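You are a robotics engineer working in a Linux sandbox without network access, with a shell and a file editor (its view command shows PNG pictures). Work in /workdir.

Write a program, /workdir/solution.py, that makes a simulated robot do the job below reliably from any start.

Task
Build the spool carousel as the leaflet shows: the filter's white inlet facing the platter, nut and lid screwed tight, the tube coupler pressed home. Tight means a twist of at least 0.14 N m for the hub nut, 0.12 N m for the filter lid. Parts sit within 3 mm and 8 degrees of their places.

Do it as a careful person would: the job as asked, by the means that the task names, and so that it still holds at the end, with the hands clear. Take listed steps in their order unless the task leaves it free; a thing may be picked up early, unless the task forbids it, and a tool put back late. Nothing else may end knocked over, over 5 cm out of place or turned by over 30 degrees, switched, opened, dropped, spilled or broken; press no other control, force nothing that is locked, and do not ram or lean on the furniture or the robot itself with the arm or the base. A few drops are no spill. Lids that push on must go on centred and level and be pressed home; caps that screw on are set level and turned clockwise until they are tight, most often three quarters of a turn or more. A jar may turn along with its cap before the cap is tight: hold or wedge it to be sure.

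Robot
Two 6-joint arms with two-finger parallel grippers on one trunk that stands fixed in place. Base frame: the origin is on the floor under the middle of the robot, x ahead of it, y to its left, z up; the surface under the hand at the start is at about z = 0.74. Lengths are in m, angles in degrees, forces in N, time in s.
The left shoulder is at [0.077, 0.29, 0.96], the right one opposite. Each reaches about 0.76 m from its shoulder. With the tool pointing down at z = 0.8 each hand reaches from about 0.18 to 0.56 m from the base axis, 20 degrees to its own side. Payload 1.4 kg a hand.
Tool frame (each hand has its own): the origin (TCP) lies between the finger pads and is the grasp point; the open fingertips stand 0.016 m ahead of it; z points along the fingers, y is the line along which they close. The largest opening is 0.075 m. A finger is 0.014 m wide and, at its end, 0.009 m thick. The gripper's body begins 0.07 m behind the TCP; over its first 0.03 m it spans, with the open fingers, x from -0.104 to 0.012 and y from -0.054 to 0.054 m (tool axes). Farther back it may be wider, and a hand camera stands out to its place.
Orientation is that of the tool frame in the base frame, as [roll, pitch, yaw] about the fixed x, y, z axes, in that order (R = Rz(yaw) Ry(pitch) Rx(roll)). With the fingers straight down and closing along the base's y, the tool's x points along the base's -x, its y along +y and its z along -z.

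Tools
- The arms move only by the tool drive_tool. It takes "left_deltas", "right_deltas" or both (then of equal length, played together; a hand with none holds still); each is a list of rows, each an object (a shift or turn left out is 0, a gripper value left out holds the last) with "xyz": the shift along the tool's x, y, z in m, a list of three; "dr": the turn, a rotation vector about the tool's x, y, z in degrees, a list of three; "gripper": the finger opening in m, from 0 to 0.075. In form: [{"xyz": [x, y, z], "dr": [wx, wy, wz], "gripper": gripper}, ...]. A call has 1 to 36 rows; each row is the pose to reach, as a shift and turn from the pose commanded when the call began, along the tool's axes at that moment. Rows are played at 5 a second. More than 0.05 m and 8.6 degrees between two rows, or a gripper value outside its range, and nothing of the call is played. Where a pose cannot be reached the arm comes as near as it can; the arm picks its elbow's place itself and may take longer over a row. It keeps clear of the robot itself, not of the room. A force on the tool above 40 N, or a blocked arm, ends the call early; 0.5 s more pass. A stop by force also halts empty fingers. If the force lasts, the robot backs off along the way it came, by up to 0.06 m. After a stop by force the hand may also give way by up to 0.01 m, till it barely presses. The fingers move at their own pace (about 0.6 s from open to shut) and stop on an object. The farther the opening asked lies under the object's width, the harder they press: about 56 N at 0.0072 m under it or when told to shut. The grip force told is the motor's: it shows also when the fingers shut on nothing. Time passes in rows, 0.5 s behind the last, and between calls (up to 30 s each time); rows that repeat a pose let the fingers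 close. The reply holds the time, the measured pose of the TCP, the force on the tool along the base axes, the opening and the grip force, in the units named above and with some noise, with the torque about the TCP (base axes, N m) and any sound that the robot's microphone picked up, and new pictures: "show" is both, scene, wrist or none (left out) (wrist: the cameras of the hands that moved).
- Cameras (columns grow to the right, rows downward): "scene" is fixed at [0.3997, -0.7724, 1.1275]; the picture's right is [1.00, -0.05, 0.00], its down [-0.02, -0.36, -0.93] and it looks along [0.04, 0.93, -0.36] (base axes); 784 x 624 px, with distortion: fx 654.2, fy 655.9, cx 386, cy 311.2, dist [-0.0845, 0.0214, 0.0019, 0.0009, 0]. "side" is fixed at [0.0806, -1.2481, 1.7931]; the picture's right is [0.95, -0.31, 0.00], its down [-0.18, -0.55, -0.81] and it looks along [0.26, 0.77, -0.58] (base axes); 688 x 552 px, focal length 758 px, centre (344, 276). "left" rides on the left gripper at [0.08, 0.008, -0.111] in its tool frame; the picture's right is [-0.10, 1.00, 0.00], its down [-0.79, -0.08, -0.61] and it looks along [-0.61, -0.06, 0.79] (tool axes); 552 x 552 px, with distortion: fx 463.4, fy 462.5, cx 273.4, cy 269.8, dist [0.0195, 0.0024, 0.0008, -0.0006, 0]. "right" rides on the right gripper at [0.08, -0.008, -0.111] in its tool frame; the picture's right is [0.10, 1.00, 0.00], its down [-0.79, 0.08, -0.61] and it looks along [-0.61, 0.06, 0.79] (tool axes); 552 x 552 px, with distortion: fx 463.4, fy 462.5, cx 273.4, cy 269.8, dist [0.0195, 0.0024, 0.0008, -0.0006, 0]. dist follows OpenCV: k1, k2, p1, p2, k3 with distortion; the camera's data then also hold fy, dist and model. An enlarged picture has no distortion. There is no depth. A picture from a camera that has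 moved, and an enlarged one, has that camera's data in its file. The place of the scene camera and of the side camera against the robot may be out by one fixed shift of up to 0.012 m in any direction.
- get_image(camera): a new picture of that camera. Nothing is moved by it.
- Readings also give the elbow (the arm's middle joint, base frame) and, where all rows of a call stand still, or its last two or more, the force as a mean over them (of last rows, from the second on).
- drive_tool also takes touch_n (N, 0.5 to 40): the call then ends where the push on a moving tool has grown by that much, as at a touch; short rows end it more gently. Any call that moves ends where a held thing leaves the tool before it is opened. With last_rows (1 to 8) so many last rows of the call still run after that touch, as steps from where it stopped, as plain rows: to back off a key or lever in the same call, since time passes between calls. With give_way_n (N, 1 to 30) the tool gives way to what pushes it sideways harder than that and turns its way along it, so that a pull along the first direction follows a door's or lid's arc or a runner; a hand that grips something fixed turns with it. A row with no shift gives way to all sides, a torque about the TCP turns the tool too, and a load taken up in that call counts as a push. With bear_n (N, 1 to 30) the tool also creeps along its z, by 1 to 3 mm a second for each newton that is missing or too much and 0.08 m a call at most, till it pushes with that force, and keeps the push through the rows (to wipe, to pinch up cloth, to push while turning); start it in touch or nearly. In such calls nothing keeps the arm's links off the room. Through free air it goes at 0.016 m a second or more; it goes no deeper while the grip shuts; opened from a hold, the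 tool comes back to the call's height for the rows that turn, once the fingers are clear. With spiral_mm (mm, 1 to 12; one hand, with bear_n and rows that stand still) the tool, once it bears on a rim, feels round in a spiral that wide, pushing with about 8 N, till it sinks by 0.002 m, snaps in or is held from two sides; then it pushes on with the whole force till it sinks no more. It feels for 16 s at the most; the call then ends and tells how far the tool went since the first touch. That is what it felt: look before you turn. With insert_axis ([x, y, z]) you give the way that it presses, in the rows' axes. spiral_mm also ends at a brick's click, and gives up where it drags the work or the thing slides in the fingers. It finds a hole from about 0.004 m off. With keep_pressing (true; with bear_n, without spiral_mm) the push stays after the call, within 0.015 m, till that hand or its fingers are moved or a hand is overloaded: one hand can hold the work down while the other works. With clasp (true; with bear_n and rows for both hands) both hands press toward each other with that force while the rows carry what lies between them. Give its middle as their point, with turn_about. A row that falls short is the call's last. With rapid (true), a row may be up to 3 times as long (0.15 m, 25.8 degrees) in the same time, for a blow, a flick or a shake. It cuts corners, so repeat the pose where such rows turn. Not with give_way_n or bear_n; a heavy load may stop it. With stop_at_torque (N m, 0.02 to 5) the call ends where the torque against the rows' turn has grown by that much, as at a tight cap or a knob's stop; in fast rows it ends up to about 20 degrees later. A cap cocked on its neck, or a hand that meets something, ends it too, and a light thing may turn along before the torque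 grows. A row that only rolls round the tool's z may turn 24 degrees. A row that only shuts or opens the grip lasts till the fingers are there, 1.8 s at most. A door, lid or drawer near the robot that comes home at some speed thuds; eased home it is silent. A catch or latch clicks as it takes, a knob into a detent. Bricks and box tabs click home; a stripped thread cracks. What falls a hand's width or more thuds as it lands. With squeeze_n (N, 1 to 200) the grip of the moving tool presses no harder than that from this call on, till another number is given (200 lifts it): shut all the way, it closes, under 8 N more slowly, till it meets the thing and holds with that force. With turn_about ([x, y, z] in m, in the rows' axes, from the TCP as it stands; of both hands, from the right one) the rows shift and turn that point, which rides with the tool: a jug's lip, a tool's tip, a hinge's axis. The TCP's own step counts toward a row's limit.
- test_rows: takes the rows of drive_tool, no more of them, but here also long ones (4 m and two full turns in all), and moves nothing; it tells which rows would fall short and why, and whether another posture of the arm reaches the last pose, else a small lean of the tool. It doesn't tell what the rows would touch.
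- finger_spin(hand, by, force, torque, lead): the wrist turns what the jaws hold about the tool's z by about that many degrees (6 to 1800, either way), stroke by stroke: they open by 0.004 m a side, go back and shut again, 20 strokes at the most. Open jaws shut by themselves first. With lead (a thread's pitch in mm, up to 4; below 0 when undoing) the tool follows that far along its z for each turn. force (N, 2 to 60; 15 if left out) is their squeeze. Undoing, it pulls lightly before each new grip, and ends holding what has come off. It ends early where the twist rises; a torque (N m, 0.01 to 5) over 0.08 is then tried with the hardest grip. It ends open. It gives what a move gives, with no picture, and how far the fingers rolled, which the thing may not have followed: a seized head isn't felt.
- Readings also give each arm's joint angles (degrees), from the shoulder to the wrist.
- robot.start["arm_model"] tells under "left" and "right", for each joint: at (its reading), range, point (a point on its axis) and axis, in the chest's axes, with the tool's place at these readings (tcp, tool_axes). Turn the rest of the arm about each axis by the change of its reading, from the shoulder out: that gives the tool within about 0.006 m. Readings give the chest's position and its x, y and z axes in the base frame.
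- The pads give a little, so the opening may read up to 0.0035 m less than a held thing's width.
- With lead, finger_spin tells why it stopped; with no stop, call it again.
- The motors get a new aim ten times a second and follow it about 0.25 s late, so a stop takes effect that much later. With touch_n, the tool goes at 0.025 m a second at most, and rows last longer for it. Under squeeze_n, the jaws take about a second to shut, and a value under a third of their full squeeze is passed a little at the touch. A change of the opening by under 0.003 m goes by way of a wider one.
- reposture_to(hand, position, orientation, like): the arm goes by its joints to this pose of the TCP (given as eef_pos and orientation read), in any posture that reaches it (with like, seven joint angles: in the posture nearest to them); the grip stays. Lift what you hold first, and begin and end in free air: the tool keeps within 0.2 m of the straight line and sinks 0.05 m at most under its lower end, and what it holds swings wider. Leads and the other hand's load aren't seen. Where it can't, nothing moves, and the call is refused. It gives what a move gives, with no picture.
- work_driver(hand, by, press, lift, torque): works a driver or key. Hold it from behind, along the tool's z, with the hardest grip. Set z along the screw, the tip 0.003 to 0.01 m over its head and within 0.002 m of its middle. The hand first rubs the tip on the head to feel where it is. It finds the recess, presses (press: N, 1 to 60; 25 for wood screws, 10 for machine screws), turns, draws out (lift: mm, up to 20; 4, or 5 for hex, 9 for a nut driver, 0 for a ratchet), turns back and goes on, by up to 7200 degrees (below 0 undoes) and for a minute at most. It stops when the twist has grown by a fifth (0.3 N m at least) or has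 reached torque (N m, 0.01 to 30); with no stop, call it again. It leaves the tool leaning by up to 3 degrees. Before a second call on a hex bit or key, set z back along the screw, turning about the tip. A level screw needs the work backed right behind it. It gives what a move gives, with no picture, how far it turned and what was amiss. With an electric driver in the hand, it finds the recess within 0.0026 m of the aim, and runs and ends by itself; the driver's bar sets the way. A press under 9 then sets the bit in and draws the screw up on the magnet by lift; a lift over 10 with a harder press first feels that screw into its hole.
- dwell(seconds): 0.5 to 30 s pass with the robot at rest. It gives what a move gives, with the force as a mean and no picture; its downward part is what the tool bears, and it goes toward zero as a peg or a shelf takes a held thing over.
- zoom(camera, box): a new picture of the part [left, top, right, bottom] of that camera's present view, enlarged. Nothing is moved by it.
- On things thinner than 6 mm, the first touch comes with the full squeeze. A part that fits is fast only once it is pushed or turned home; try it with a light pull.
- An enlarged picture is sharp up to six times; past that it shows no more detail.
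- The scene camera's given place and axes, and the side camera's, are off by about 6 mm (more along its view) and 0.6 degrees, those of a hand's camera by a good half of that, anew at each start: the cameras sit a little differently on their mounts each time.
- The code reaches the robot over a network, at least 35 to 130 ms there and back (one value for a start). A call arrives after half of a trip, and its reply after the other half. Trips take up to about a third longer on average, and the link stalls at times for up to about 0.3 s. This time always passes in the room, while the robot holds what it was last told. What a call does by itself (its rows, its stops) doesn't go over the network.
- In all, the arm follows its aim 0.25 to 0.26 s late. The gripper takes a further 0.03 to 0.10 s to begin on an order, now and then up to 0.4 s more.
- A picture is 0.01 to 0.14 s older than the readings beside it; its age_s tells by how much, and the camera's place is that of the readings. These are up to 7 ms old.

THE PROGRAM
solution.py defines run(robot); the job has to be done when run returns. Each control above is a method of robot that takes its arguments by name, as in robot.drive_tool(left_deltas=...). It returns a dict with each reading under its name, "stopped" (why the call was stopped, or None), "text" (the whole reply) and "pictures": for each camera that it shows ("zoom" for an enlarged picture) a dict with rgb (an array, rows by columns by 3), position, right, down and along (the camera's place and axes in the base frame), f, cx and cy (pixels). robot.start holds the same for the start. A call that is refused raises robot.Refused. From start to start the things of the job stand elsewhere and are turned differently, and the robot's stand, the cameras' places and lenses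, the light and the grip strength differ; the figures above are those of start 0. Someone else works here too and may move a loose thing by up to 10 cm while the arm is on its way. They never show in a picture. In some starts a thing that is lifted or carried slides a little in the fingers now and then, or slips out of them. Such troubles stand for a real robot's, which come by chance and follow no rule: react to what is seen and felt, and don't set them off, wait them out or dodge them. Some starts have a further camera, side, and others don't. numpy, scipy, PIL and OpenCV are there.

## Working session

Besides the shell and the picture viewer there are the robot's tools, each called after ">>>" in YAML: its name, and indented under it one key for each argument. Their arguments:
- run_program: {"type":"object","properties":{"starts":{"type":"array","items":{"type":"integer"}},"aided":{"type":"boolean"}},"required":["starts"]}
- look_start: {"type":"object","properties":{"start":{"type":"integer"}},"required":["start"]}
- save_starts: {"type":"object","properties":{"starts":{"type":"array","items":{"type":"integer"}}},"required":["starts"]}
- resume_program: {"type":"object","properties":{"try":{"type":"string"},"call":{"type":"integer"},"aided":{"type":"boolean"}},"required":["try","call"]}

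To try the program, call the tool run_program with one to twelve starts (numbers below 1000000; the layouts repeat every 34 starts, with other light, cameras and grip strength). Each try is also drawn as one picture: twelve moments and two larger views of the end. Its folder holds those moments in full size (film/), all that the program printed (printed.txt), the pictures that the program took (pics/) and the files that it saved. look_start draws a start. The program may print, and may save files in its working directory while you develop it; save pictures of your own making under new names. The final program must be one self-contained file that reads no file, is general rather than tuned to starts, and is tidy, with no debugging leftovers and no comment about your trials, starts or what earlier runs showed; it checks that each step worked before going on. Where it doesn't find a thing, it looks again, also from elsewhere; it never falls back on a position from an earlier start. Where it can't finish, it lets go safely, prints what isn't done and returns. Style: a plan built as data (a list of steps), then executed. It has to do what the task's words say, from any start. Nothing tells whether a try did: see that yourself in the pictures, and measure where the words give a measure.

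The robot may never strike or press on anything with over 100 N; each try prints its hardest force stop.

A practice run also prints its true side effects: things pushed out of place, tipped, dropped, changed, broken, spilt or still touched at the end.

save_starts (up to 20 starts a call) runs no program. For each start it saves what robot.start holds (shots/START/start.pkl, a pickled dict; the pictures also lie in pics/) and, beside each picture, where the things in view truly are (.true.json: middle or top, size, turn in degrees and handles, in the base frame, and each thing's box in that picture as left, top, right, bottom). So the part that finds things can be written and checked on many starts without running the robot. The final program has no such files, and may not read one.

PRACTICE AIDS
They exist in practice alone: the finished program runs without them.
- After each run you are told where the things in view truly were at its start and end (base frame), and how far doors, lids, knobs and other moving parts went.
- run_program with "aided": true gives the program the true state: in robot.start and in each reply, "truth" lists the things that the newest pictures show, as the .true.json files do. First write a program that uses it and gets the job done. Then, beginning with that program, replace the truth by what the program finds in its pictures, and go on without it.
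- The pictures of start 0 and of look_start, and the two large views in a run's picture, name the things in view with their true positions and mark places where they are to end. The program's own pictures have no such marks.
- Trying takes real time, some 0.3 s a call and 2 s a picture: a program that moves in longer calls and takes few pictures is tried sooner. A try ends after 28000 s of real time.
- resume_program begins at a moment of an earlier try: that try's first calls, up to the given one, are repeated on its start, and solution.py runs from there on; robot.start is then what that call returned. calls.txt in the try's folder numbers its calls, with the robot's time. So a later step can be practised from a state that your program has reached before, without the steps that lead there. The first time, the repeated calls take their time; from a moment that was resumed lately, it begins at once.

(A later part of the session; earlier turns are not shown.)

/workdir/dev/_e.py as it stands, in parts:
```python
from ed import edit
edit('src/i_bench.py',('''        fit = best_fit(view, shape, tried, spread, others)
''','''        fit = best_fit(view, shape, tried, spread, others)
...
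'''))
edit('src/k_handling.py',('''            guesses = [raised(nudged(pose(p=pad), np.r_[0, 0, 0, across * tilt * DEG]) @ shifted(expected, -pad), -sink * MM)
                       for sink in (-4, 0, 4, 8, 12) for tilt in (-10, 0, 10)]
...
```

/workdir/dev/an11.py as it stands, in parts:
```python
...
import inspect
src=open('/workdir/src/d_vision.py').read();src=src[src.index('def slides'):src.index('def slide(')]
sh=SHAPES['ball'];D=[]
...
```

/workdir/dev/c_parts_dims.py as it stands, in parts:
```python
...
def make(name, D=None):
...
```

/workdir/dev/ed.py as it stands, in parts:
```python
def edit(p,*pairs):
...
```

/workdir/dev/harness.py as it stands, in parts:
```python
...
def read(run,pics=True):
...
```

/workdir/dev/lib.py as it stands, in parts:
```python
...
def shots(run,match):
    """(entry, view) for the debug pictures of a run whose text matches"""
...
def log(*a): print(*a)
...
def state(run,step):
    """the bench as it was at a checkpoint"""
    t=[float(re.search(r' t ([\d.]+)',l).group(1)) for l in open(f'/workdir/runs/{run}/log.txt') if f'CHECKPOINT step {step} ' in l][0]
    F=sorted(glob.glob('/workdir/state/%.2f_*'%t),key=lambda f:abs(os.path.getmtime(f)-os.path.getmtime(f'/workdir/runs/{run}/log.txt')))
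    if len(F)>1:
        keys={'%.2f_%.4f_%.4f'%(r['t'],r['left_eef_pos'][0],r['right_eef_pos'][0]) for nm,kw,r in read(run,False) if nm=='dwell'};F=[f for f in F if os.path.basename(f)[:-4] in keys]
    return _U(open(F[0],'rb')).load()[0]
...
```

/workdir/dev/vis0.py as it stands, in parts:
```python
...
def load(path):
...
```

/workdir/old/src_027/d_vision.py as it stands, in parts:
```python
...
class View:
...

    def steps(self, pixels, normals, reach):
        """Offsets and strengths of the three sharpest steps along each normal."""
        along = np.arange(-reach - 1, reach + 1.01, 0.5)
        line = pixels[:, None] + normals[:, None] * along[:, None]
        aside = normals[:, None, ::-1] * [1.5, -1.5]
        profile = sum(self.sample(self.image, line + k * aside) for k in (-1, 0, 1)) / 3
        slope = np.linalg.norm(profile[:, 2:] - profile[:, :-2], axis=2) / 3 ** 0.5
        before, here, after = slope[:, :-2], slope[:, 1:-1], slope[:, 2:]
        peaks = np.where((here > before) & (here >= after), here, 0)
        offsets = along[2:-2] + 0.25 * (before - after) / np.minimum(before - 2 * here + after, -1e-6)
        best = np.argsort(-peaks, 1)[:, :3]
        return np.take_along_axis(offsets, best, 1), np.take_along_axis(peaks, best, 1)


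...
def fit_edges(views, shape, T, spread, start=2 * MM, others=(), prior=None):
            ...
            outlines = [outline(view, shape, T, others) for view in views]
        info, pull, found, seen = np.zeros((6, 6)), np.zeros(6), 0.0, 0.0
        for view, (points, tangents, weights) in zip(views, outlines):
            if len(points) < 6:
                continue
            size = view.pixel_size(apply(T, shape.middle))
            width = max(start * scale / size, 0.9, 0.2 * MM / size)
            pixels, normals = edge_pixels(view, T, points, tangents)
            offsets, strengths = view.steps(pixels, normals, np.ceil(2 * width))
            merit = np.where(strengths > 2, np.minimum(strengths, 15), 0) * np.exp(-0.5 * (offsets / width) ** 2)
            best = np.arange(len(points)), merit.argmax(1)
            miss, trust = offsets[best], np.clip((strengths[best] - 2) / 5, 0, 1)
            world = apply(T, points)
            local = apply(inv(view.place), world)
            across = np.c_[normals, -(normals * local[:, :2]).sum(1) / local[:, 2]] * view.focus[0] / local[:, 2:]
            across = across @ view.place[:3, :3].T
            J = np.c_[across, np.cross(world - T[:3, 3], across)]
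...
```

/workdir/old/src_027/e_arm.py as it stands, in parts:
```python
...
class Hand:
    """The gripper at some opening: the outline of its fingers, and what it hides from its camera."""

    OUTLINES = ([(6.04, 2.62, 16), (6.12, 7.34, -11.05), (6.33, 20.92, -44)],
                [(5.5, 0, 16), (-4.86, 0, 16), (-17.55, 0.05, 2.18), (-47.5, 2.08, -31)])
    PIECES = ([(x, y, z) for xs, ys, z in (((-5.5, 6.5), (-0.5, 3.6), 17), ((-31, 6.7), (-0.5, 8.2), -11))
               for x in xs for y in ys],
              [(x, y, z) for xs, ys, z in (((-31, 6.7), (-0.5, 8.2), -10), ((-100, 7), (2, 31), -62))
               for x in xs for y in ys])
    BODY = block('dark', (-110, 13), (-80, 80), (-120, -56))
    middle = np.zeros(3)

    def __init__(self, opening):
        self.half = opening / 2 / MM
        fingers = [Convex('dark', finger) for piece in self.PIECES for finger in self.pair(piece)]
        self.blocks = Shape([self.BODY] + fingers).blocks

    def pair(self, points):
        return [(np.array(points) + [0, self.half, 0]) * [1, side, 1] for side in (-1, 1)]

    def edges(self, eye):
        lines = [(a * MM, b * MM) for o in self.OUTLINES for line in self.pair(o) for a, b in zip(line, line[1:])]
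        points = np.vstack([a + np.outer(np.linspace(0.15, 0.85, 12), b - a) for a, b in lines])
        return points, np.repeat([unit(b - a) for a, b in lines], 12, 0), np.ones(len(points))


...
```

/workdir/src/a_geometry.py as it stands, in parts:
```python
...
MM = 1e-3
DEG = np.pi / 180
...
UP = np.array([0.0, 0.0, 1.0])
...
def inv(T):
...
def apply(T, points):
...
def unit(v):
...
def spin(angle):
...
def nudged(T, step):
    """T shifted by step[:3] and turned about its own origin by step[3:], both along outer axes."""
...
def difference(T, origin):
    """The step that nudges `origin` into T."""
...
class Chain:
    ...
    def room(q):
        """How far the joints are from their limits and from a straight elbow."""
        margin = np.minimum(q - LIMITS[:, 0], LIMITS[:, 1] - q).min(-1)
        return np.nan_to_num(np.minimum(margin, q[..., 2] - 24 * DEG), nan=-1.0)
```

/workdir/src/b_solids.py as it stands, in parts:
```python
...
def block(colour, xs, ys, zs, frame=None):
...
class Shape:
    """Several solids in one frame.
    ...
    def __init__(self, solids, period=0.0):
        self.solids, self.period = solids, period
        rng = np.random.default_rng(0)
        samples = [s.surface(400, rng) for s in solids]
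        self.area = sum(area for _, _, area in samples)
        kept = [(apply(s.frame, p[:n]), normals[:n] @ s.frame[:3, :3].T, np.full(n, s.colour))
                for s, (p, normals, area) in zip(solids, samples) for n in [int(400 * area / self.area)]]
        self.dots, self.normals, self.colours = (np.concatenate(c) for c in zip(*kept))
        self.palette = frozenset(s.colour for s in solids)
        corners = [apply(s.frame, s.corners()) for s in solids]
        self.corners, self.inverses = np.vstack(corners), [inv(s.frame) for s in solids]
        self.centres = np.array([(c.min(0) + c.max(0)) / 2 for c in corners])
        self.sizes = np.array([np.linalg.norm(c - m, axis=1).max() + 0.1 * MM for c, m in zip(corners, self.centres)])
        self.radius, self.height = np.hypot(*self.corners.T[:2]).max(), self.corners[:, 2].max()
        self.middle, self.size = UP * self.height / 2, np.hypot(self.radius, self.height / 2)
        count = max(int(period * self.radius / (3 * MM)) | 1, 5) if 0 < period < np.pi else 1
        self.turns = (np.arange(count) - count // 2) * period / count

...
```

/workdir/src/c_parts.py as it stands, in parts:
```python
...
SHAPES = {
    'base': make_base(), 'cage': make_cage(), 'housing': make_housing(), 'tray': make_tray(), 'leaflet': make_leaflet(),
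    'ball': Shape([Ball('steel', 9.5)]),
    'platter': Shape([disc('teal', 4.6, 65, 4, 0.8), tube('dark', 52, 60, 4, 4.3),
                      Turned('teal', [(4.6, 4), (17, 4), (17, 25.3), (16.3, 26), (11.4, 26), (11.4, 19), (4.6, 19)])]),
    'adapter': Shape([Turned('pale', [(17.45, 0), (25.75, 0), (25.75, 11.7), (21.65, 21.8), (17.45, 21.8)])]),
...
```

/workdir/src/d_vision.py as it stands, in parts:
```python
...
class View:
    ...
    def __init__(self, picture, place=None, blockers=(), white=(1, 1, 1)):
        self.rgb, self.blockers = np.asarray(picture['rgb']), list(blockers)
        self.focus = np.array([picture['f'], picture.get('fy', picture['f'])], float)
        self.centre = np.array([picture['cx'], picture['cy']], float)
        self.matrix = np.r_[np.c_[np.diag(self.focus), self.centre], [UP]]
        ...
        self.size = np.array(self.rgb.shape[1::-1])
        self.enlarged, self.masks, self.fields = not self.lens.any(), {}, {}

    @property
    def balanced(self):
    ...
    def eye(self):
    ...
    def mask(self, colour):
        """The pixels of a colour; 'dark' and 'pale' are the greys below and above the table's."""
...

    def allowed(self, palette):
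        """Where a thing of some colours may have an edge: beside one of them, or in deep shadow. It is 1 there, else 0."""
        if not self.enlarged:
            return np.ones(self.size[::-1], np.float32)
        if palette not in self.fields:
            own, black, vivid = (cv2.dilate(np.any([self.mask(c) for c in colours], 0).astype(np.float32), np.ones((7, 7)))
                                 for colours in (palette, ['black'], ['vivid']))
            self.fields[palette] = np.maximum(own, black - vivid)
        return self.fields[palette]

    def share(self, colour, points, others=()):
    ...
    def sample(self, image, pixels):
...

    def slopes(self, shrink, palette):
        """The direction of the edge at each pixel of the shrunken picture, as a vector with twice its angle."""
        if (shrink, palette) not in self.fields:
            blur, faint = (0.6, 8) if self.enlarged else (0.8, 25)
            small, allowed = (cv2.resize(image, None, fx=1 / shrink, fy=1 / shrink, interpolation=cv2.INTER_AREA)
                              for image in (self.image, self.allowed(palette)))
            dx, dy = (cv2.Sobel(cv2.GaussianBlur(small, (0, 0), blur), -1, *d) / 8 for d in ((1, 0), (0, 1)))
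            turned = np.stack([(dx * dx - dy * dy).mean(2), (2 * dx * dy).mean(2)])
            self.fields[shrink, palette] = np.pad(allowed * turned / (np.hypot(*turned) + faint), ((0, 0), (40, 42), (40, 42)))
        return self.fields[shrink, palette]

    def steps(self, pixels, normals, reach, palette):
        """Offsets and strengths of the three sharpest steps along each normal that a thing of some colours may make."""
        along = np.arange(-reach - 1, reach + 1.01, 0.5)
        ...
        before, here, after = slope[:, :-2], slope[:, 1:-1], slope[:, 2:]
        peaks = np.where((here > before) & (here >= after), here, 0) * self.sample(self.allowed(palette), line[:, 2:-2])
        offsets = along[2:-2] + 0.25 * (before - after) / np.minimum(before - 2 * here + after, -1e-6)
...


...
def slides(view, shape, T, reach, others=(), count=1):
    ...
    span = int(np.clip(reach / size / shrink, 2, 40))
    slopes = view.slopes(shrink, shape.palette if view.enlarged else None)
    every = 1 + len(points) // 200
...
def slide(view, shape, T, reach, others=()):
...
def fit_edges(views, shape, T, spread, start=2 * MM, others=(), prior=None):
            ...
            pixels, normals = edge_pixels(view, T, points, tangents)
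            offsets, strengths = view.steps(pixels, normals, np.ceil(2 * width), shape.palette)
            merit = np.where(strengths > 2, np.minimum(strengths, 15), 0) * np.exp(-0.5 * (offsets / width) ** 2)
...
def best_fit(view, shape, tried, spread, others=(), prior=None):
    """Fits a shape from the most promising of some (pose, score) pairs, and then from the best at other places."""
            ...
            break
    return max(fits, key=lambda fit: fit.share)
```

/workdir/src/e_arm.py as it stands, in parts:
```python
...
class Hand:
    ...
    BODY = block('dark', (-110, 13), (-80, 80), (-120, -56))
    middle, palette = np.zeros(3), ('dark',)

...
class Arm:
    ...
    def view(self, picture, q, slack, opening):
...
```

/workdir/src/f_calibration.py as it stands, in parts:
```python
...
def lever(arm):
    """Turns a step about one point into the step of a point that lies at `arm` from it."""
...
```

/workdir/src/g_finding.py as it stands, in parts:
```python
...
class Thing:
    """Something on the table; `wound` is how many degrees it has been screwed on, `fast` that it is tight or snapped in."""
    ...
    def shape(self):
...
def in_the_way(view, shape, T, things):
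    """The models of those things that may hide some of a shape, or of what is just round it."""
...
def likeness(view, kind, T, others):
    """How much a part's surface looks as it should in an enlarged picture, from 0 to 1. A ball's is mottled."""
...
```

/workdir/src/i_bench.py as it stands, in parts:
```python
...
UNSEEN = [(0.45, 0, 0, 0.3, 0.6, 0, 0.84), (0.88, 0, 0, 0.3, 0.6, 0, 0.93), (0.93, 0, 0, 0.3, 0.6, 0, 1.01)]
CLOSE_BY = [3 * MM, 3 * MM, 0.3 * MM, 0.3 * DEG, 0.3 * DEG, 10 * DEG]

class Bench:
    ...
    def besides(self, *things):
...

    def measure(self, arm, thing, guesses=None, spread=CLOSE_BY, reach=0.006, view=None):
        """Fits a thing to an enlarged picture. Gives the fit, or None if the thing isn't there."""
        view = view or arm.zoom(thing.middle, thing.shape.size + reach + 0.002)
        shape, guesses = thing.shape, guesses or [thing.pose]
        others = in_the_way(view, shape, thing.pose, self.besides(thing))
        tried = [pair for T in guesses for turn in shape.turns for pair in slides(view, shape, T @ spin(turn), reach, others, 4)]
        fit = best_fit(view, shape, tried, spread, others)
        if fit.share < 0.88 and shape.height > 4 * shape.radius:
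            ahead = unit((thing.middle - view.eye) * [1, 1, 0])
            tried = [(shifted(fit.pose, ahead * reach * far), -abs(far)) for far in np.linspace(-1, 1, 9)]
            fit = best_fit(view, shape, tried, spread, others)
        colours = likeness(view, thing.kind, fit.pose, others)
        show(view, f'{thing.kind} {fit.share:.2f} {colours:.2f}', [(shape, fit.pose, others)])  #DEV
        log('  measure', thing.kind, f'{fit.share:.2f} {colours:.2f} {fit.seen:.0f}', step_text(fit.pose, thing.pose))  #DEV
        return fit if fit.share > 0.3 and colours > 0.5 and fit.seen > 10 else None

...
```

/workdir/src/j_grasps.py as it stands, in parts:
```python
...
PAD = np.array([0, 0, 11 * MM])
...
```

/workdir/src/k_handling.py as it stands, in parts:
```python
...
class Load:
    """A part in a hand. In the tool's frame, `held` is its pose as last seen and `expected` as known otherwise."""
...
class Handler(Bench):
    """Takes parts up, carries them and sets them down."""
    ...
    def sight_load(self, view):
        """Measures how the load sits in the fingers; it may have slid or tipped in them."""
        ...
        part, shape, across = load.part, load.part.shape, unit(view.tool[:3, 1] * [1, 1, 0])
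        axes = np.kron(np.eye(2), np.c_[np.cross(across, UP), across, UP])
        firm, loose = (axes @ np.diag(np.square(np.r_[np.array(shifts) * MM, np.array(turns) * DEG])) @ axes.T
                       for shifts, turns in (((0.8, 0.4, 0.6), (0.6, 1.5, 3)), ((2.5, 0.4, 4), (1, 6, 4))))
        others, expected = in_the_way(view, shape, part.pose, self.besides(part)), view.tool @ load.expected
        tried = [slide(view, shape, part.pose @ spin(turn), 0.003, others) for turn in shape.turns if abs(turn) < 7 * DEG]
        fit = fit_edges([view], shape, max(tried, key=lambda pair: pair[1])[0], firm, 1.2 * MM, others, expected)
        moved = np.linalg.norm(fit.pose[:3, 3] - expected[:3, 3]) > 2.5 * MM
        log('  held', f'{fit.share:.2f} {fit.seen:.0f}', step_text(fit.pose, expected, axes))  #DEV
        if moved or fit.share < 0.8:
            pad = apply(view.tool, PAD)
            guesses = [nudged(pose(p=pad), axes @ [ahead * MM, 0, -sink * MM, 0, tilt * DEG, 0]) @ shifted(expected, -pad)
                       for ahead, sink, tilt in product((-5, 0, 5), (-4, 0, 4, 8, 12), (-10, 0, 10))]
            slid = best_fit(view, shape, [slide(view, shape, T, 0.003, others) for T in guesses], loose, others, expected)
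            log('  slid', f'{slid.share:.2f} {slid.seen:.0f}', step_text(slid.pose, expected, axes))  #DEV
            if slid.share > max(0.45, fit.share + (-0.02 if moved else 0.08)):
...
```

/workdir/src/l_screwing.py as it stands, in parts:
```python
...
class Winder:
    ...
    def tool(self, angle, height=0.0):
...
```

```bash
cd /workdir/dev; cat > e40.py <<'E'
from ed import edit
edit('src/a_geometry.py',("q[..., 2] - 24 * DEG","q[..., 2] - 31 * DEG"))
edit('src/b_solids.py',("self.palette = frozenset(s.colour for s in solids)\n        ",""))
edit('src/d_vision.py',
("""        self.enlarged, self.masks, self.fields = not self.lens.any(), {}, {}
""","""        self.enlarged, self.masks, self.fields = not self.lens.any(), {}, {}
        self.allowed = np.ones(self.rgb.shape[:2], np.float32)
"""),
('''    def allowed(self, palette):
        """Where a thing of some colours may have an edge: beside one of them, or in deep shadow. It is 1 there, else 0."""
        if not self.enlarged:
            return np.ones(self.size[::-1], np.float32)
        if palette not in self.fields:
            own, black, vivid = (cv2.dilate(np.any([self.mask(c) for c in colours], 0).astype(np.float32), np.ones((7, 7)))
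                                 for colours in (palette, ['black'], ['vivid']))
            self.fields[palette] = np.maximum(own, black - vivid)
        return self.fields[palette]
''','''    def confine(self, shape):
        """From now on only those edges count that lie beside one of a shape's colours, or in deep shadow."""
        own, black, vivid = (cv2.dilate(np.any([self.mask(c) for c in colours], 0).astype(np.float32), np.ones((7, 7)))
                             for colours in ([solid.colour for solid in shape.solids], ['black'], ['vivid']))
        self.allowed, self.fields = np.maximum(own, black - vivid), {}
'''),
("def slopes(self, shrink, palette):","def slopes(self, shrink):"),
("if (shrink, palette) not in self.fields:","if shrink not in self.fields:"),
("(self.image, self.allowed(palette)))","(self.image, self.allowed))"),
("self.fields[shrink, palette] = np.pad","self.fields[shrink] = np.pad"),
("return self.fields[shrink, palette]","return self.fields[shrink]"),
('''    def steps(self, pixels, normals, reach, palette):
        """Offsets and strengths of the three sharpest steps along each normal that a thing of some colours may make."""''',
'''    def steps(self, pixels, normals, reach):
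        """Offsets and strengths of the three sharpest steps along each normal."""'''),
("self.sample(self.allowed(palette), line","self.sample(self.allowed, line"),
("view.slopes(shrink, shape.palette if view.enlarged else None)","view.slopes(shrink)"),
("np.ceil(2 * width), shape.palette)","np.ceil(2 * width))"),
("""    return max(fits, key=lambda fit: fit.share)
""",'''    return max(fits, key=lambda fit: fit.share)


def best_turn(view, shape, T, spread, others):
    """Fits a nearly round shape anew, turned every way about its axis; only a few of its edges tell which is right."""
    tried = [slide(view, shape, T @ spin(turn * DEG), 0, others) for turn in range(0, 360, 3)]
    return best_fit(view, shape, tried, spread, others)
'''))
edit('src/e_arm.py',("middle, palette = np.zeros(3), ('dark',)","middle = np.zeros(3)"))
edit('src/i_bench.py',
("""CLOSE_BY = [""","""# The post's foot may be hidden in a holder whose place is known less well than its own.
HOLDER = Shape([block('pale', (-40, 40), (-40, 40), (-1, 14))])
CLOSE_BY = ["""),
("""        others = in_the_way(view, shape, thing.pose, self.besides(thing))
        tried = [pair""","""        others = in_the_way(view, shape, thing.pose, self.besides(thing))
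        if thing.kind == 'post' and guesses[0][2, 2] > 0.9:
            others.append((HOLDER, guesses[0]))
        view.confine(shape)
        tried = [pair"""),
("""        colours = likeness(""","""        if thing.kind == 'housing' and fit.share > 0.4 and thing not in self.built:
            fit = max(fit, best_turn(view, shape, fit.pose, spread, others), key=lambda fit: fit.share)
        colours = likeness("""),
("""        return fit if fit.share > 0.3 and colours > 0.5 and fit.seen > 10 else None""",
"""        return fit if fit.share > 0.3 and colours > 0.5 and fit.share * colours > least and fit.seen > 10 else None"""),
("reach=0.006, view=None):","reach=0.006, view=None, least=0.2):"),
("Gives the fit, or None if the thing isn't there.","Gives the fit, or None if its edges and colours match less than `least`."),
)
edit('src/k_handling.py',
("""        axes = np.kron(np.eye(2), np.c_[np.cross(across, UP), across, UP])
        firm, loose = (axes @ np.diag(np.square(np.r_[np.array(shifts) * MM, np.array(turns) * DEG])) @ axes.T
                       for shifts, turns in (((0.8, 0.4, 0.6), (0.6, 1.5, 3)), ((2.5, 0.4, 4), (1, 6, 4))))
        others, expected = in_the_way(view, shape, part.pose, self.besides(part)), view.tool @ load.expected
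""","""        others, expected = in_the_way(view, shape, part.pose, self.besides(part)), view.tool @ load.expected
        axes, pad = np.kron(np.eye(2), np.c_[np.cross(across, UP), across, UP]), apply(view.tool, PAD)
        freedom = lever(expected[:3, 3] - pad) @ axes * np.repeat([MM, DEG], 3)
        firm, loose = (freedom * np.square(spread) @ freedom.T for spread in ([0.8, 0.4, 0.6, 0.6, 1.5, 3], [2.5, 0.4, 4, 1, 6, 4]))
"""),
("""            pad = apply(view.tool, PAD)
""",""),
("""            log('  slid',""","""            if part.kind == 'housing':
                slid = max(slid, best_turn(view, shape, slid.pose, firm, others), key=lambda fit: fit.share)
            log('  slid',"""),
)
E
python3 e40.py; cat > an34.py <<'E'
"""held part: refit from the reconstructed expected pose"""
from lib import *
import lib
kind=sys.argv[1]
OUT=[]
lib.log=lambda *a:OUT.append(' '.join(map(str,a)))
for run in sys.argv[2:]:
  L=open(f'/workdir/runs/{run}/log.txt').read().split('\n');k=0
  for e,v in shots(run,'^held '+kind):
    k+=1
    if k>int(os.environ.get('K',1)): break
    ls=[l for l in L if l.startswith(f"[{e['n']}]") and ('held' in l or 'slid' in l)]
    l=[l for l in ls if l.split()[2]==e['text'].split()[2]][-1]
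    d=np.array([float(x) for x in re.findall(r'-?\d+\.\d',l[l.index('('):])])*np.repeat([MM,DEG],3)
    ac=unit(v.tool[:3,1]*[1,1,0]);axes=np.kron(np.eye(2),np.c_[np.cross(ac,UP),ac,UP]);exp=nudged(e['T'],-axes@d)
    nxt=[x for x in L[L.index(l):L.index(l)+16] if 'sunk' in x][:2]
    h=Handler.__new__(Handler);part=Thing(kind,exp);h.things=[part]+[Thing(next(k for k,s in SHAPES.items() if s is a),b) for a,b in e['others']]
    class A: pose=v.tool
    h.load=Load(A,part,inv(v.tool)@exp,inv(v.tool)@exp,0);OUT.clear()
    try: h.sight_load(v)
    except Trouble as t: OUT.append(str(t))
    print(run[1:3],run[9:],'was',e['text'].split()[2],l[l.index('('):],'| z err',[re.findall(r'-?\d+\.\d*',x.split(']')[1])[2] for x in nxt if 'to 0' in x],'|',' '.join(o.strip() for o in OUT))
E
cat >> lib.py <<'E'
def step_text(T,T0,axes=None):
    d=difference(T,T0);d=d if axes is None else axes.T@d
    return '(%.1f %.1f %.1f | %.1f %.1f %.1f)'%(*d[:3]/MM,*d[3:]/DEG)
E
export OMP_NUM_THREADS=1; (python3 an34.py post 028_start{15,16,17,18,19,20,21,22} > /tmp/a.txt 2>&1 & python3 an34.py post 027_start{7,8,9,10,11,12,13,14} >/tmp/b.txt 2>&1; wait); cat /tmp/a.txt /tmp/b.txt
```

```text
28 15 was 0.90 (-0.7 0.2 -0.7 | 0.0 1.4 -0.3) | z err [] | held 0.98 63 (-0.8 0.2 -0.6 | -0.0 1.1 -0.4)
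28 16 was 0.74 (-0.4 0.2 -0.6 | -0.2 0.1 0.5) | z err ['-0.52'] | held 0.81 59 (-0.4 -0.0 -0.3 | -0.4 0.1 0.1)
28 17 was 0.87 (8.0 0.8 -7.0 | 0.7 -2.8 0.8) | z err ['13.01'] | held 0.57 71 (0.4 -0.2 0.4 | 0.4 0.1 0.3) slid 0.99 62 (8.2 0.8 -7.3 | 0.6 -2.5 1.0)
28 18 was 0.88 (-0.1 -0.5 -1.4 | -0.3 -0.8 -0.5) | z err ['-0.05'] | held 0.54 61 (-2.3 -0.2 -1.1 | -0.1 1.8 0.3) slid 0.99 66 (1.9 -0.6 -4.5 | -0.3 -2.8 -0.3)
28 19 was 0.93 (2.3 0.4 -8.0 | 0.2 -2.9 -1.2) | z err ['11.75'] | held 0.74 53 (0.1 0.3 0.0 | 0.2 0.0 -2.0) slid 0.89 55 (-1.2 0.4 -4.6 | 0.2 1.1 -1.1)
28 20 was 0.88 (1.7 0.1 -0.3 | -0.0 3.0 -1.1) | z err ['4.34'] | held 0.56 50 (1.4 0.3 0.3 | -0.2 -0.6 -0.8) slid 0.98 62 (4.9 -0.0 -2.9 | -0.1 0.0 -0.7)
28 21 was 0.81 (4.1 1.4 3.7 | 0.8 -8.5 0.5) | z err ['10.65'] | held 0.67 45 (-0.2 1.0 0.2 | 0.5 -0.0 -1.3) slid 0.91 54 (2.0 1.4 4.4 | 0.8 -3.1 0.6)
28 22 was 0.94 (2.1 0.4 -4.6 | 0.1 -2.0 0.3) | z err ['0.94'] | held 0.84 61 (-1.9 0.4 -0.9 | 0.0 1.9 0.3)
27 7 was 0.94 (0.4 -1.2 -0.9 | -0.2 0.3 -0.5) | z err ['0.55'] | held 0.99 60 (0.3 -1.2 -0.7 | -0.3 0.2 -0.5)
27 8 was 0.79 (0.8 1.1 -1.3 | 0.2 -0.8 -2.1) | z err [] | held 0.91 63 (-1.2 1.3 -1.6 | 0.3 1.5 -1.5)
27 9 was 0.94 (1.3 0.0 0.8 | 0.4 0.1 -0.2) | z err ['0.48'] | held 0.96 46 (1.4 0.0 0.2 | 0.4 -0.1 0.1)
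27 10 was 0.84 (1.9 0.4 0.3 | -0.1 0.2 -0.0) | z err ['0.88'] | held 0.85 55 (1.8 0.4 0.4 | -0.1 0.1 -0.1)
27 11 was 0.94 (0.5 1.3 0.5 | 0.1 1.5 0.3) | z err ['3.26'] | held 0.85 60 (1.0 1.3 0.1 | 0.1 0.1 -0.1)
27 12 was 0.79 (-1.3 1.0 -0.1 | -0.3 0.0 -0.3) | z err ['1.11'] | held 0.83 71 (-1.4 1.0 -0.0 | -0.2 -0.0 -0.9)
27 13 was 0.70 (-0.2 0.3 -0.8 | -0.3 3.1 0.2) | z err [] | held 0.53 47 (-1.1 0.6 0.5 | 0.0 1.7 0.4) slid 0.87 45 (6.6 -0.2 -2.3 | -0.2 -0.3 0.1)
```

```bash
cd /workdir; ls; ls src dev old | head -150; wc -l src/*
```

```text
dev
old
pics
runs
shots
solution.py
src
start0
state
tmp
dev:
__pycache__
_e.py
an1.py
an10.py
an11.py
an12.py
an13.py
an14.py
an15.py
an16.py
an17.py
an18.py
an19.py
an2.py
an20.py
an21.py
an22.py
an23.py
an24.py
an25.py
an26.py
an27.py
an28.py
an29.py
an3.py
an30.py
an31.py
an32.py
an33.py
an34.py
an4.py
an5.py
an6.py
an7.py
an8.py
an9.py
build.py
bundle.py
c_parts_dims.py
cal1.py
cal2.py
cal3.py
cal4.py
cal5.pkl
cal5.py
cal6.py
cal7.py
cal_005.pkl
close.py
det1.py
det2.py
det3.py
det4.py
dims.py
dims2.py
dims3.py
e40.py
ed.py
exp1.py
exp2.py
fake.py
finger.pkl
finger.py
finger2.pkl
finger2.py
harness.py
kin.py
lib.py
m.py
mm.py
ortho1.py
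pics.py
prep.py
probe.pkl
rundet.sh
sum.sh
surveyopt.py
sv1.py
sv2.py
sv3.py
sv4.py
t1.py
t2.py
t3.py
t4.py
t5.py
t6.py
t7.py
tail.py
vis0.py
wrap.py

old:
src_022
src_023
src_027
src_028

src:
a_geometry.py
b_solids.py
c_parts.py
d_vision.py
e_arm.py
f_calibration.py
g_finding.py
h_room.py
i_bench.py
j_grasps.py
k_handling.py
l_screwing.py
m_fitting.py
n_plan.py
   195 src/a_geometry.py
   212 src/b_solids.py
   120 src/c_parts.py
   233 src/d_vision.py
   249 src/e_arm.py
    63 src/f_calibration.py
   264 src/g_finding.py
   128 src/h_room.py
   273 src/i_bench.py
    96 src/j_grasps.py
   274 src/k_handling.py
   101 src/l_screwing.py
   292 src/m_fitting.py
    34 src/n_plan.py
  2534 total
```

```bash
cd /workdir; cat src/m_fitting.py src/n_plan.py
```

```text
# ---------------------------------------------------------------------------------------------
# Fitting parts
# ---------------------------------------------------------------------------------------------

GIVE = 0.25 * MM
ATTEMPTS = 12


@dataclass(frozen=True, eq=False)
class Step:
    """One part of the leaflet: it goes to `seat` in the frame of the part `onto`.

    entry and drop: how far above the seat, in mm, it begins to engage and the fingers let go of it;
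    turns: it may be turned by multiples of so many degrees; press (N at the most) or thread: what makes it fast.
    """
    kind: str
    onto: str
    seat: np.ndarray
    entry: float
    drop: float = 0.0
    turns: int = 10
    press: float = 0.0
    thread: Thread = None


class Fitter(Handler):
    """Puts parts in their places on the base."""

    def __init__(self, robot, plan):
        super().__init__(robot, plan)
        self.mishaps = Trouble, robot.Refused, ValueError

    def seat(self, step):
        """The seat of a step's part, as things stand now."""
        return Seat(self.onto(step).pose @ step.seat, step.turns, step.entry * MM, step.drop * MM, 90 * bool(step.thread))

    def onto(self, step):
        return next(t for t in self.built if t.kind == step.onto)

    # Lining up

    def sight_base(self, view, *enlarged):
        """Brings the base's pose up to date from pictures taken in one place; if it has been moved, it is looked for."""
        base = self.base
        others = in_the_way(view, base.shape, base.pose, self.besides(base))
        level = on_table(base.pose)
        spread = [3 * MM, 3 * MM, 0.8 * MM, 0.2 * DEG, 0.2 * DEG, 2 * DEG]
        fit = fit_edges([view], base.shape, level, spread, 2 * MM, others)
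        if fit.share < 0.7:
            fits = [fit_edges([view], base.shape, slide(view, base.shape, level, 0.012, others)[0], spread, 3 * MM, others), fit]
            fit = max(fits, key=lambda fit: fit.share)
        show(view, f'base {fit.share:.2f}', [(base.shape, fit.pose, others)])  #DEV
        log('  base', f'{fit.share:.2f} {fit.seen:.0f}', step_text(fit.pose, base.pose), f'z {(fit.pose[2, 3] - TABLE) / MM:.1f}')  #DEV
        if fit.seen < 25:
            return
        if fit.share < 0.45:
            self.seek_base(self.working)
            raise Trouble('the base was not where it had been')
        if enlarged:
            wide = fit  #DEV
            fit = fit_edges([view, *enlarged], base.shape, fit.pose, spread, 0.6 * MM, others, level)
            log('  close', f'{fit.share:.2f} {fit.seen:.0f}', step_text(fit.pose, wide.pose))  #DEV
        self.shift(base, fit.pose)

    def seek_base(self, arm):
        """Looks for the base, first from where the hand is and then from higher up."""
        base, load = self.base, self.load
        on_top = [(part.shape, inv(base.pose) @ part.pose) for part in self.built[1:]]
        for view in self.looks(arm, base.middle, 6, (0.3, 0.38), load):
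            carried = [(load.part.shape, arm.pose @ load.held)] if load else []
            fit = find_base(view, lambda B: carried + [(shape, B @ local) for shape, local in on_top])
            if fit:
                log('  base found', f'{fit.share:.2f}', step_text(fit.pose, base.pose))  #DEV
                self.shift(base, on_table(fit.pose))
                return

    def line_up(self, step, turn):
        """Measures the load and its seat afresh. Gives the tool's pose that puts it in the seat."""
        load, onto = self.load, self.onto(step)
        arm, part = load.arm, load.part
        load.feel()
        wide, entry = arm.look(), raised(self.seat(step).pose, step.entry * MM)[:3, 3]
        view = arm.zoom((part.middle + entry) / 2, part.shape.size + np.linalg.norm(part.middle - entry) / 2 + 0.006)
        self.sight_load(view)
        self.sight_base(wide, view)
        if onto is not self.base:
            spread = [1 * MM, 1 * MM, 0.2 * MM, 0.3 * DEG, 0.3 * DEG, 5 * DEG]
            fit = self.measure(arm, onto, spread=spread, reach=0.002, view=None if onto.shape.size > 0.05 else view)
            if fit:
                self.shift(onto, fit.pose)
        seat = self.seat(step).pose @ turn
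        if step.turns == 10:
            seat = seat @ spin(heading(inv(seat) @ part.pose))
        return seat @ inv(load.held)

    # Putting in

    def insert(self, step):
        """Puts the load in its seat. A miss tells how high it sits in the fingers, which pictures tell less well."""
        load, entry = self.load, step.entry * MM
        arm = load.arm
        if step.drop and step.kind != 'ball':
            tips = apply(inv(load.held), FINGERTIPS)[:, 2].min() / MM
            step = replace(step, drop=step.drop + max(KINDS[step.kind].tips - tips, 0))
        turn = self.carry(self.seat(step))
        for _ in range(5):
            T = self.line_up(step, turn)
            arm.descend(raised(T, entry + 5 * MM), 1.2 * MM, load.held[:3, 3])
            log('  settled', arm.error(T, load.held[:3, 3]) / MM)  #DEV
            T = self.line_up(step, turn)
            log('  before', arm.error(T, load.held[:3, 3]) / MM, 'q3 %.0f' % (arm.q[2] / DEG))  #DEV
            load.part.wound = 0
            self.lower(step, T)
            if self.fasten(step, T):
                return
            log('  MISS')  #DEV
            excess, sight = entry - 0.5 * MM - load.height(T), unit(arm.camera[:3, 3] - load.held[:3, 3])
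            if abs(excess) < 5 * MM:
                load.expected = load.held = shifted(load.held, 0.7 * excess * sight / max(arm.pose[2, :3] @ sight, 0.5))
            self.back_out(step, T)
        raise Misfit(f'the {step.kind} does not go in')

    def back_out(self, step, T):
        arm = self.load.arm
        arm.goal = arm.pose
        arm.glide(above(arm, arm.pose, step.entry * MM + 0.014 - self.load.height(T)), 0.008, hold=2, free=False, show=True)

    def sink(self, T, height, pace):
        """Lowers the load to some height above its seat. Tells whether it got there."""
        load = self.load
        load.arm.glide(raised(T, height), pace, hold=2, free=False)
        log(f'  sunk to {height / MM:.0f}:', load.arm.error(T, load.held[:3, 3]) / MM, load.arm.reading('wrist_force'), sound(load.arm))  #DEV
        return load.height(T) < height + 2.5 * MM

    def lower(self, step, T):
        """Lowers the load slowly through the mouth of its seat and, if it goes in, the rest of the way."""
        first = step.entry - 8 if step.thread else max(step.entry - 6, step.drop)
        if self.sink(T, first * MM, 0.003) and first > step.drop and not step.thread:
            self.sink(T, step.drop * MM, 0.008)

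    def fasten(self, step, T):
        """Brings a load that is in the mouth of its seat home. Tells whether it is far enough in to be let go."""
        load = self.load
        if step.thread:
            return self.screw(step.thread, T)
        if step.press and load.height(T) < max(step.entry - 3, 8) * MM:
            self.press(T, step.press)
            return load.part.fast or load.height(T) < max(step.entry - 7, 2) * MM
        if step.drop + 2.5 < load.height(T) / MM < step.entry - 4:
            self.press(T, 7)
            self.sink(T, step.drop * MM, 0.004)
        return load.height(T) < max(step.entry - 7, step.drop + (4.5 if step.kind == 'ball' else 2.5)) * MM

    def press(self, T, force):
        """Presses the load down harder and harder, up to some force or till just after it snaps in, and eases off."""
        load = self.load
        for push in range(3, int(force) + 1, 4):
            snapped = load.part.fast
            if load.height(T) < -5 * MM - push * GIVE:
                raise Misfit(f'nothing bears the {load.part.kind}')
            load.push([T], push)
            log('  press', push, load.arm.error(T, load.held[:3, 3]) / MM, load.arm.reading('wrist_force'), sound(load.arm))  #DEV
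            load.part.fast = snapped or 'snap' in str(load.arm.reply.get('heard'))
            if snapped:
                break
        load.push([T], 0)
        log('  eased', load.arm.error(T, load.held[:3, 3]) / MM)  #DEV

    def screw(self, thread, T):
        """Screws the load tight. If it jams early or never gets tight, it is screwed off again."""
        load = self.load
        for force in (6, 3):
            load.push([T], force)
            log('  bear', force, load.arm.error(T, load.held[:3, 3]) / MM)  #DEV
        if load.height(T) > (thread.length + 3.5) * MM:
            return False
        try:
            winder = Winder(load, thread, T, self.room(load.arm, load.part))
            if winder.tighten() and load.part.wound > 0.6 * thread.angle:
                load.part.fast = True
                winder.relax()
            else:
                winder.undo()
        except self.mishaps:
            self.release()
            raise
        return load.part.fast

    # Checking

    def examine(self, step, part):
        """Looks for a part in its seat, if need be from several sides. Takes its pose and tells whether it is there."""
        arm = self.working if apart(self.working.pose, part.pose) < 0.08 else self.nearest_first(part.middle)[0]
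        rises = [0] if part.kind == 'ball' else [0, 3, 7, 12]
        spread = [0.6 * MM, 0.6 * MM, (max(rises) + 0.1) * MM, 2 * DEG, 2 * DEG, 10 * DEG]
        part.pose = self.seated(step, part.pose)
        for view in self.looks(arm, part.middle, 3, (0.18, 0.22)):
            self.built.append(part)
            try:
                self.sight_base(view)
            finally:
                self.built.remove(part)
            view = arm.zoom(part.middle + UP * 0.004, part.shape.size + 0.014)
            fit = self.measure(arm, part, [raised(part.pose, rise * MM) for rise in rises], spread, 0.002, view)
            if fit:
                part.pose = raised(self.seated(step, fit.pose), fit.pose[2, 3] - part.pose[2, 3])
                return True
        return False

    def seated(self, step, T):
        """The pose of a step's part in its seat, turned as it is at T."""
        seat = self.seat(step).pose
        return seat @ spin(heading(inv(seat) @ T))

    def inspect(self, step, part):
        """Checks that a part that has been let go is in its seat. Tells whether it is all the way down."""
        if not self.examine(step, part) and not part.fast:
            self.lose(part)
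            raise Trouble(f'the {part.kind} did not stay in its place')
        return part.fast or part.pose[2, 3] - self.seat(step).pose[2, 3] < (3.5 + step.drop / 2) * MM

    def refasten(self, step, part):
        """Takes hold of a part that is in its seat but not home, and brings it there."""
        self.seize(part, self.seat(step), *self.choose(part, self.seat(step), self.arms)[1:])
        T = self.seated(step, part.pose) @ inv(self.load.held)
        if not self.fasten(step, T):
            self.back_out(step, T)
            self.insert(step)

    # Carrying out a step

    def attempt(self, step):
        """Goes on with a step from wherever its part is: on the table, in the hand or already in its seat."""
        seat = self.seat(step)
        part = next((t for t in self.loose(step.kind) if t.wound > 0 or t.upright and apart(t.pose, seat.pose) < 4 * MM), None)
        if self.load is None and part is None:
            self.fetch(step.kind, seat)
        if self.load and not self.load.part.fast:
            self.insert(step)
        elif self.load is None and not part.fast and (not self.inspect(step, part) or step.press or step.thread):
            self.refasten(step, part)
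        if self.load:
            part = self.load.part
            self.load.feel()
            self.release()
        if not self.inspect(step, part):
            raise Trouble(f'the {part.kind} stands too high')
        part.pose = self.seated(step, part.pose)
        self.built.append(part)

    def regain(self, step, mishap):
        """Sets things right after a mishap, so that a step can be attempted again."""
        arm, load = self.working, self.load
        if arm is None:
            return
        arm.take(arm.robot.dwell(seconds=1.0))
        if load is None:
            self.withdraw(arm, self.top_at(arm.pose, 0.04))
        elif load.gone:
            self.release()
            in_seat = load.part.kind == step.kind and apart(load.part.pose, self.seat(step).pose) < 0.03
            if not (in_seat and self.examine(step, load.part)):
                self.lose(load.part)
        elif not load.part.fast and (isinstance(mishap, Misfit) or load.part.kind != step.kind):
            self.put_aside()

    def perform(self, step):
        self.tried, mishap = [], None
        log('STEP', step.kind, 't', max(arm.reply['t'] for arm in self.arms))  #DEV
        for _ in range(ATTEMPTS):
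            try:
                if mishap:
                    self.regain(step, mishap)
                return self.attempt(step)
            except self.mishaps as error:
                mishap = error
                log('TROUBLE', error if isinstance(error, Trouble) else traceback.format_exc())  #DEV
        raise Trouble(str(mishap))

    def finish(self):
        """Sets down whatever is still held, and takes the hand away."""
        with suppress(*self.mishaps):
            if self.load and not self.load.gone and not self.load.part.fast:
                self.put_aside()
        with suppress(*self.mishaps):
            if self.load:
                self.release()
        with suppress(*self.mishaps):
            if self.working:
                self.park(self.working)


# ---------------------------------------------------------------------------------------------
# The plan
# ---------------------------------------------------------------------------------------------

PLAN = [
    Step('cage', 'base', at(z=6), entry=61),
    *[Step('ball', 'cage', at(turn=pocket) @ at(42), entry=4, drop=4) for pocket in range(0, 360, 60)],
    Step('platter', 'base', at(z=25), entry=42),
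    Step('adapter', 'platter', at(z=4), entry=22),
    Step('bearing', 'base', at(z=44), entry=23, drop=5.7),
    Step('washer', 'base', at(z=51), entry=16, drop=6.5),
    Step('nut', 'base', at(z=53), entry=14, thread=Thread(length=8, pitch=1.25, twist=0.14)),
    Step('post', 'base', at(120, 0, 6), entry=20, turns=90, press=11),
    Step('housing', 'base', at(120, 0, 72), entry=14, turns=360, press=11),
    Step('felt', 'housing', at(z=18), entry=20, drop=12),
    Step('lid', 'housing', at(z=32), entry=6, thread=Thread(length=3, pitch=1.5, twist=0.12, play=6)),
    Step('coupler', 'lid', at(z=6.7), entry=6, press=27),
]


def run(robot):
    fitter, left = Fitter(robot, PLAN), list(PLAN)
    try:
        fitter.prepare()
        while left:
            fitter.perform(left[0])
            left.pop(0)
    except fitter.mishaps as mishap:
        print(f'Stopped: {mishap}.')
    finally:
        fitter.finish()
    print('Not fitted: ' + ', '.join(step.kind for step in left) + '.' if left else 'The carousel is built.')
```

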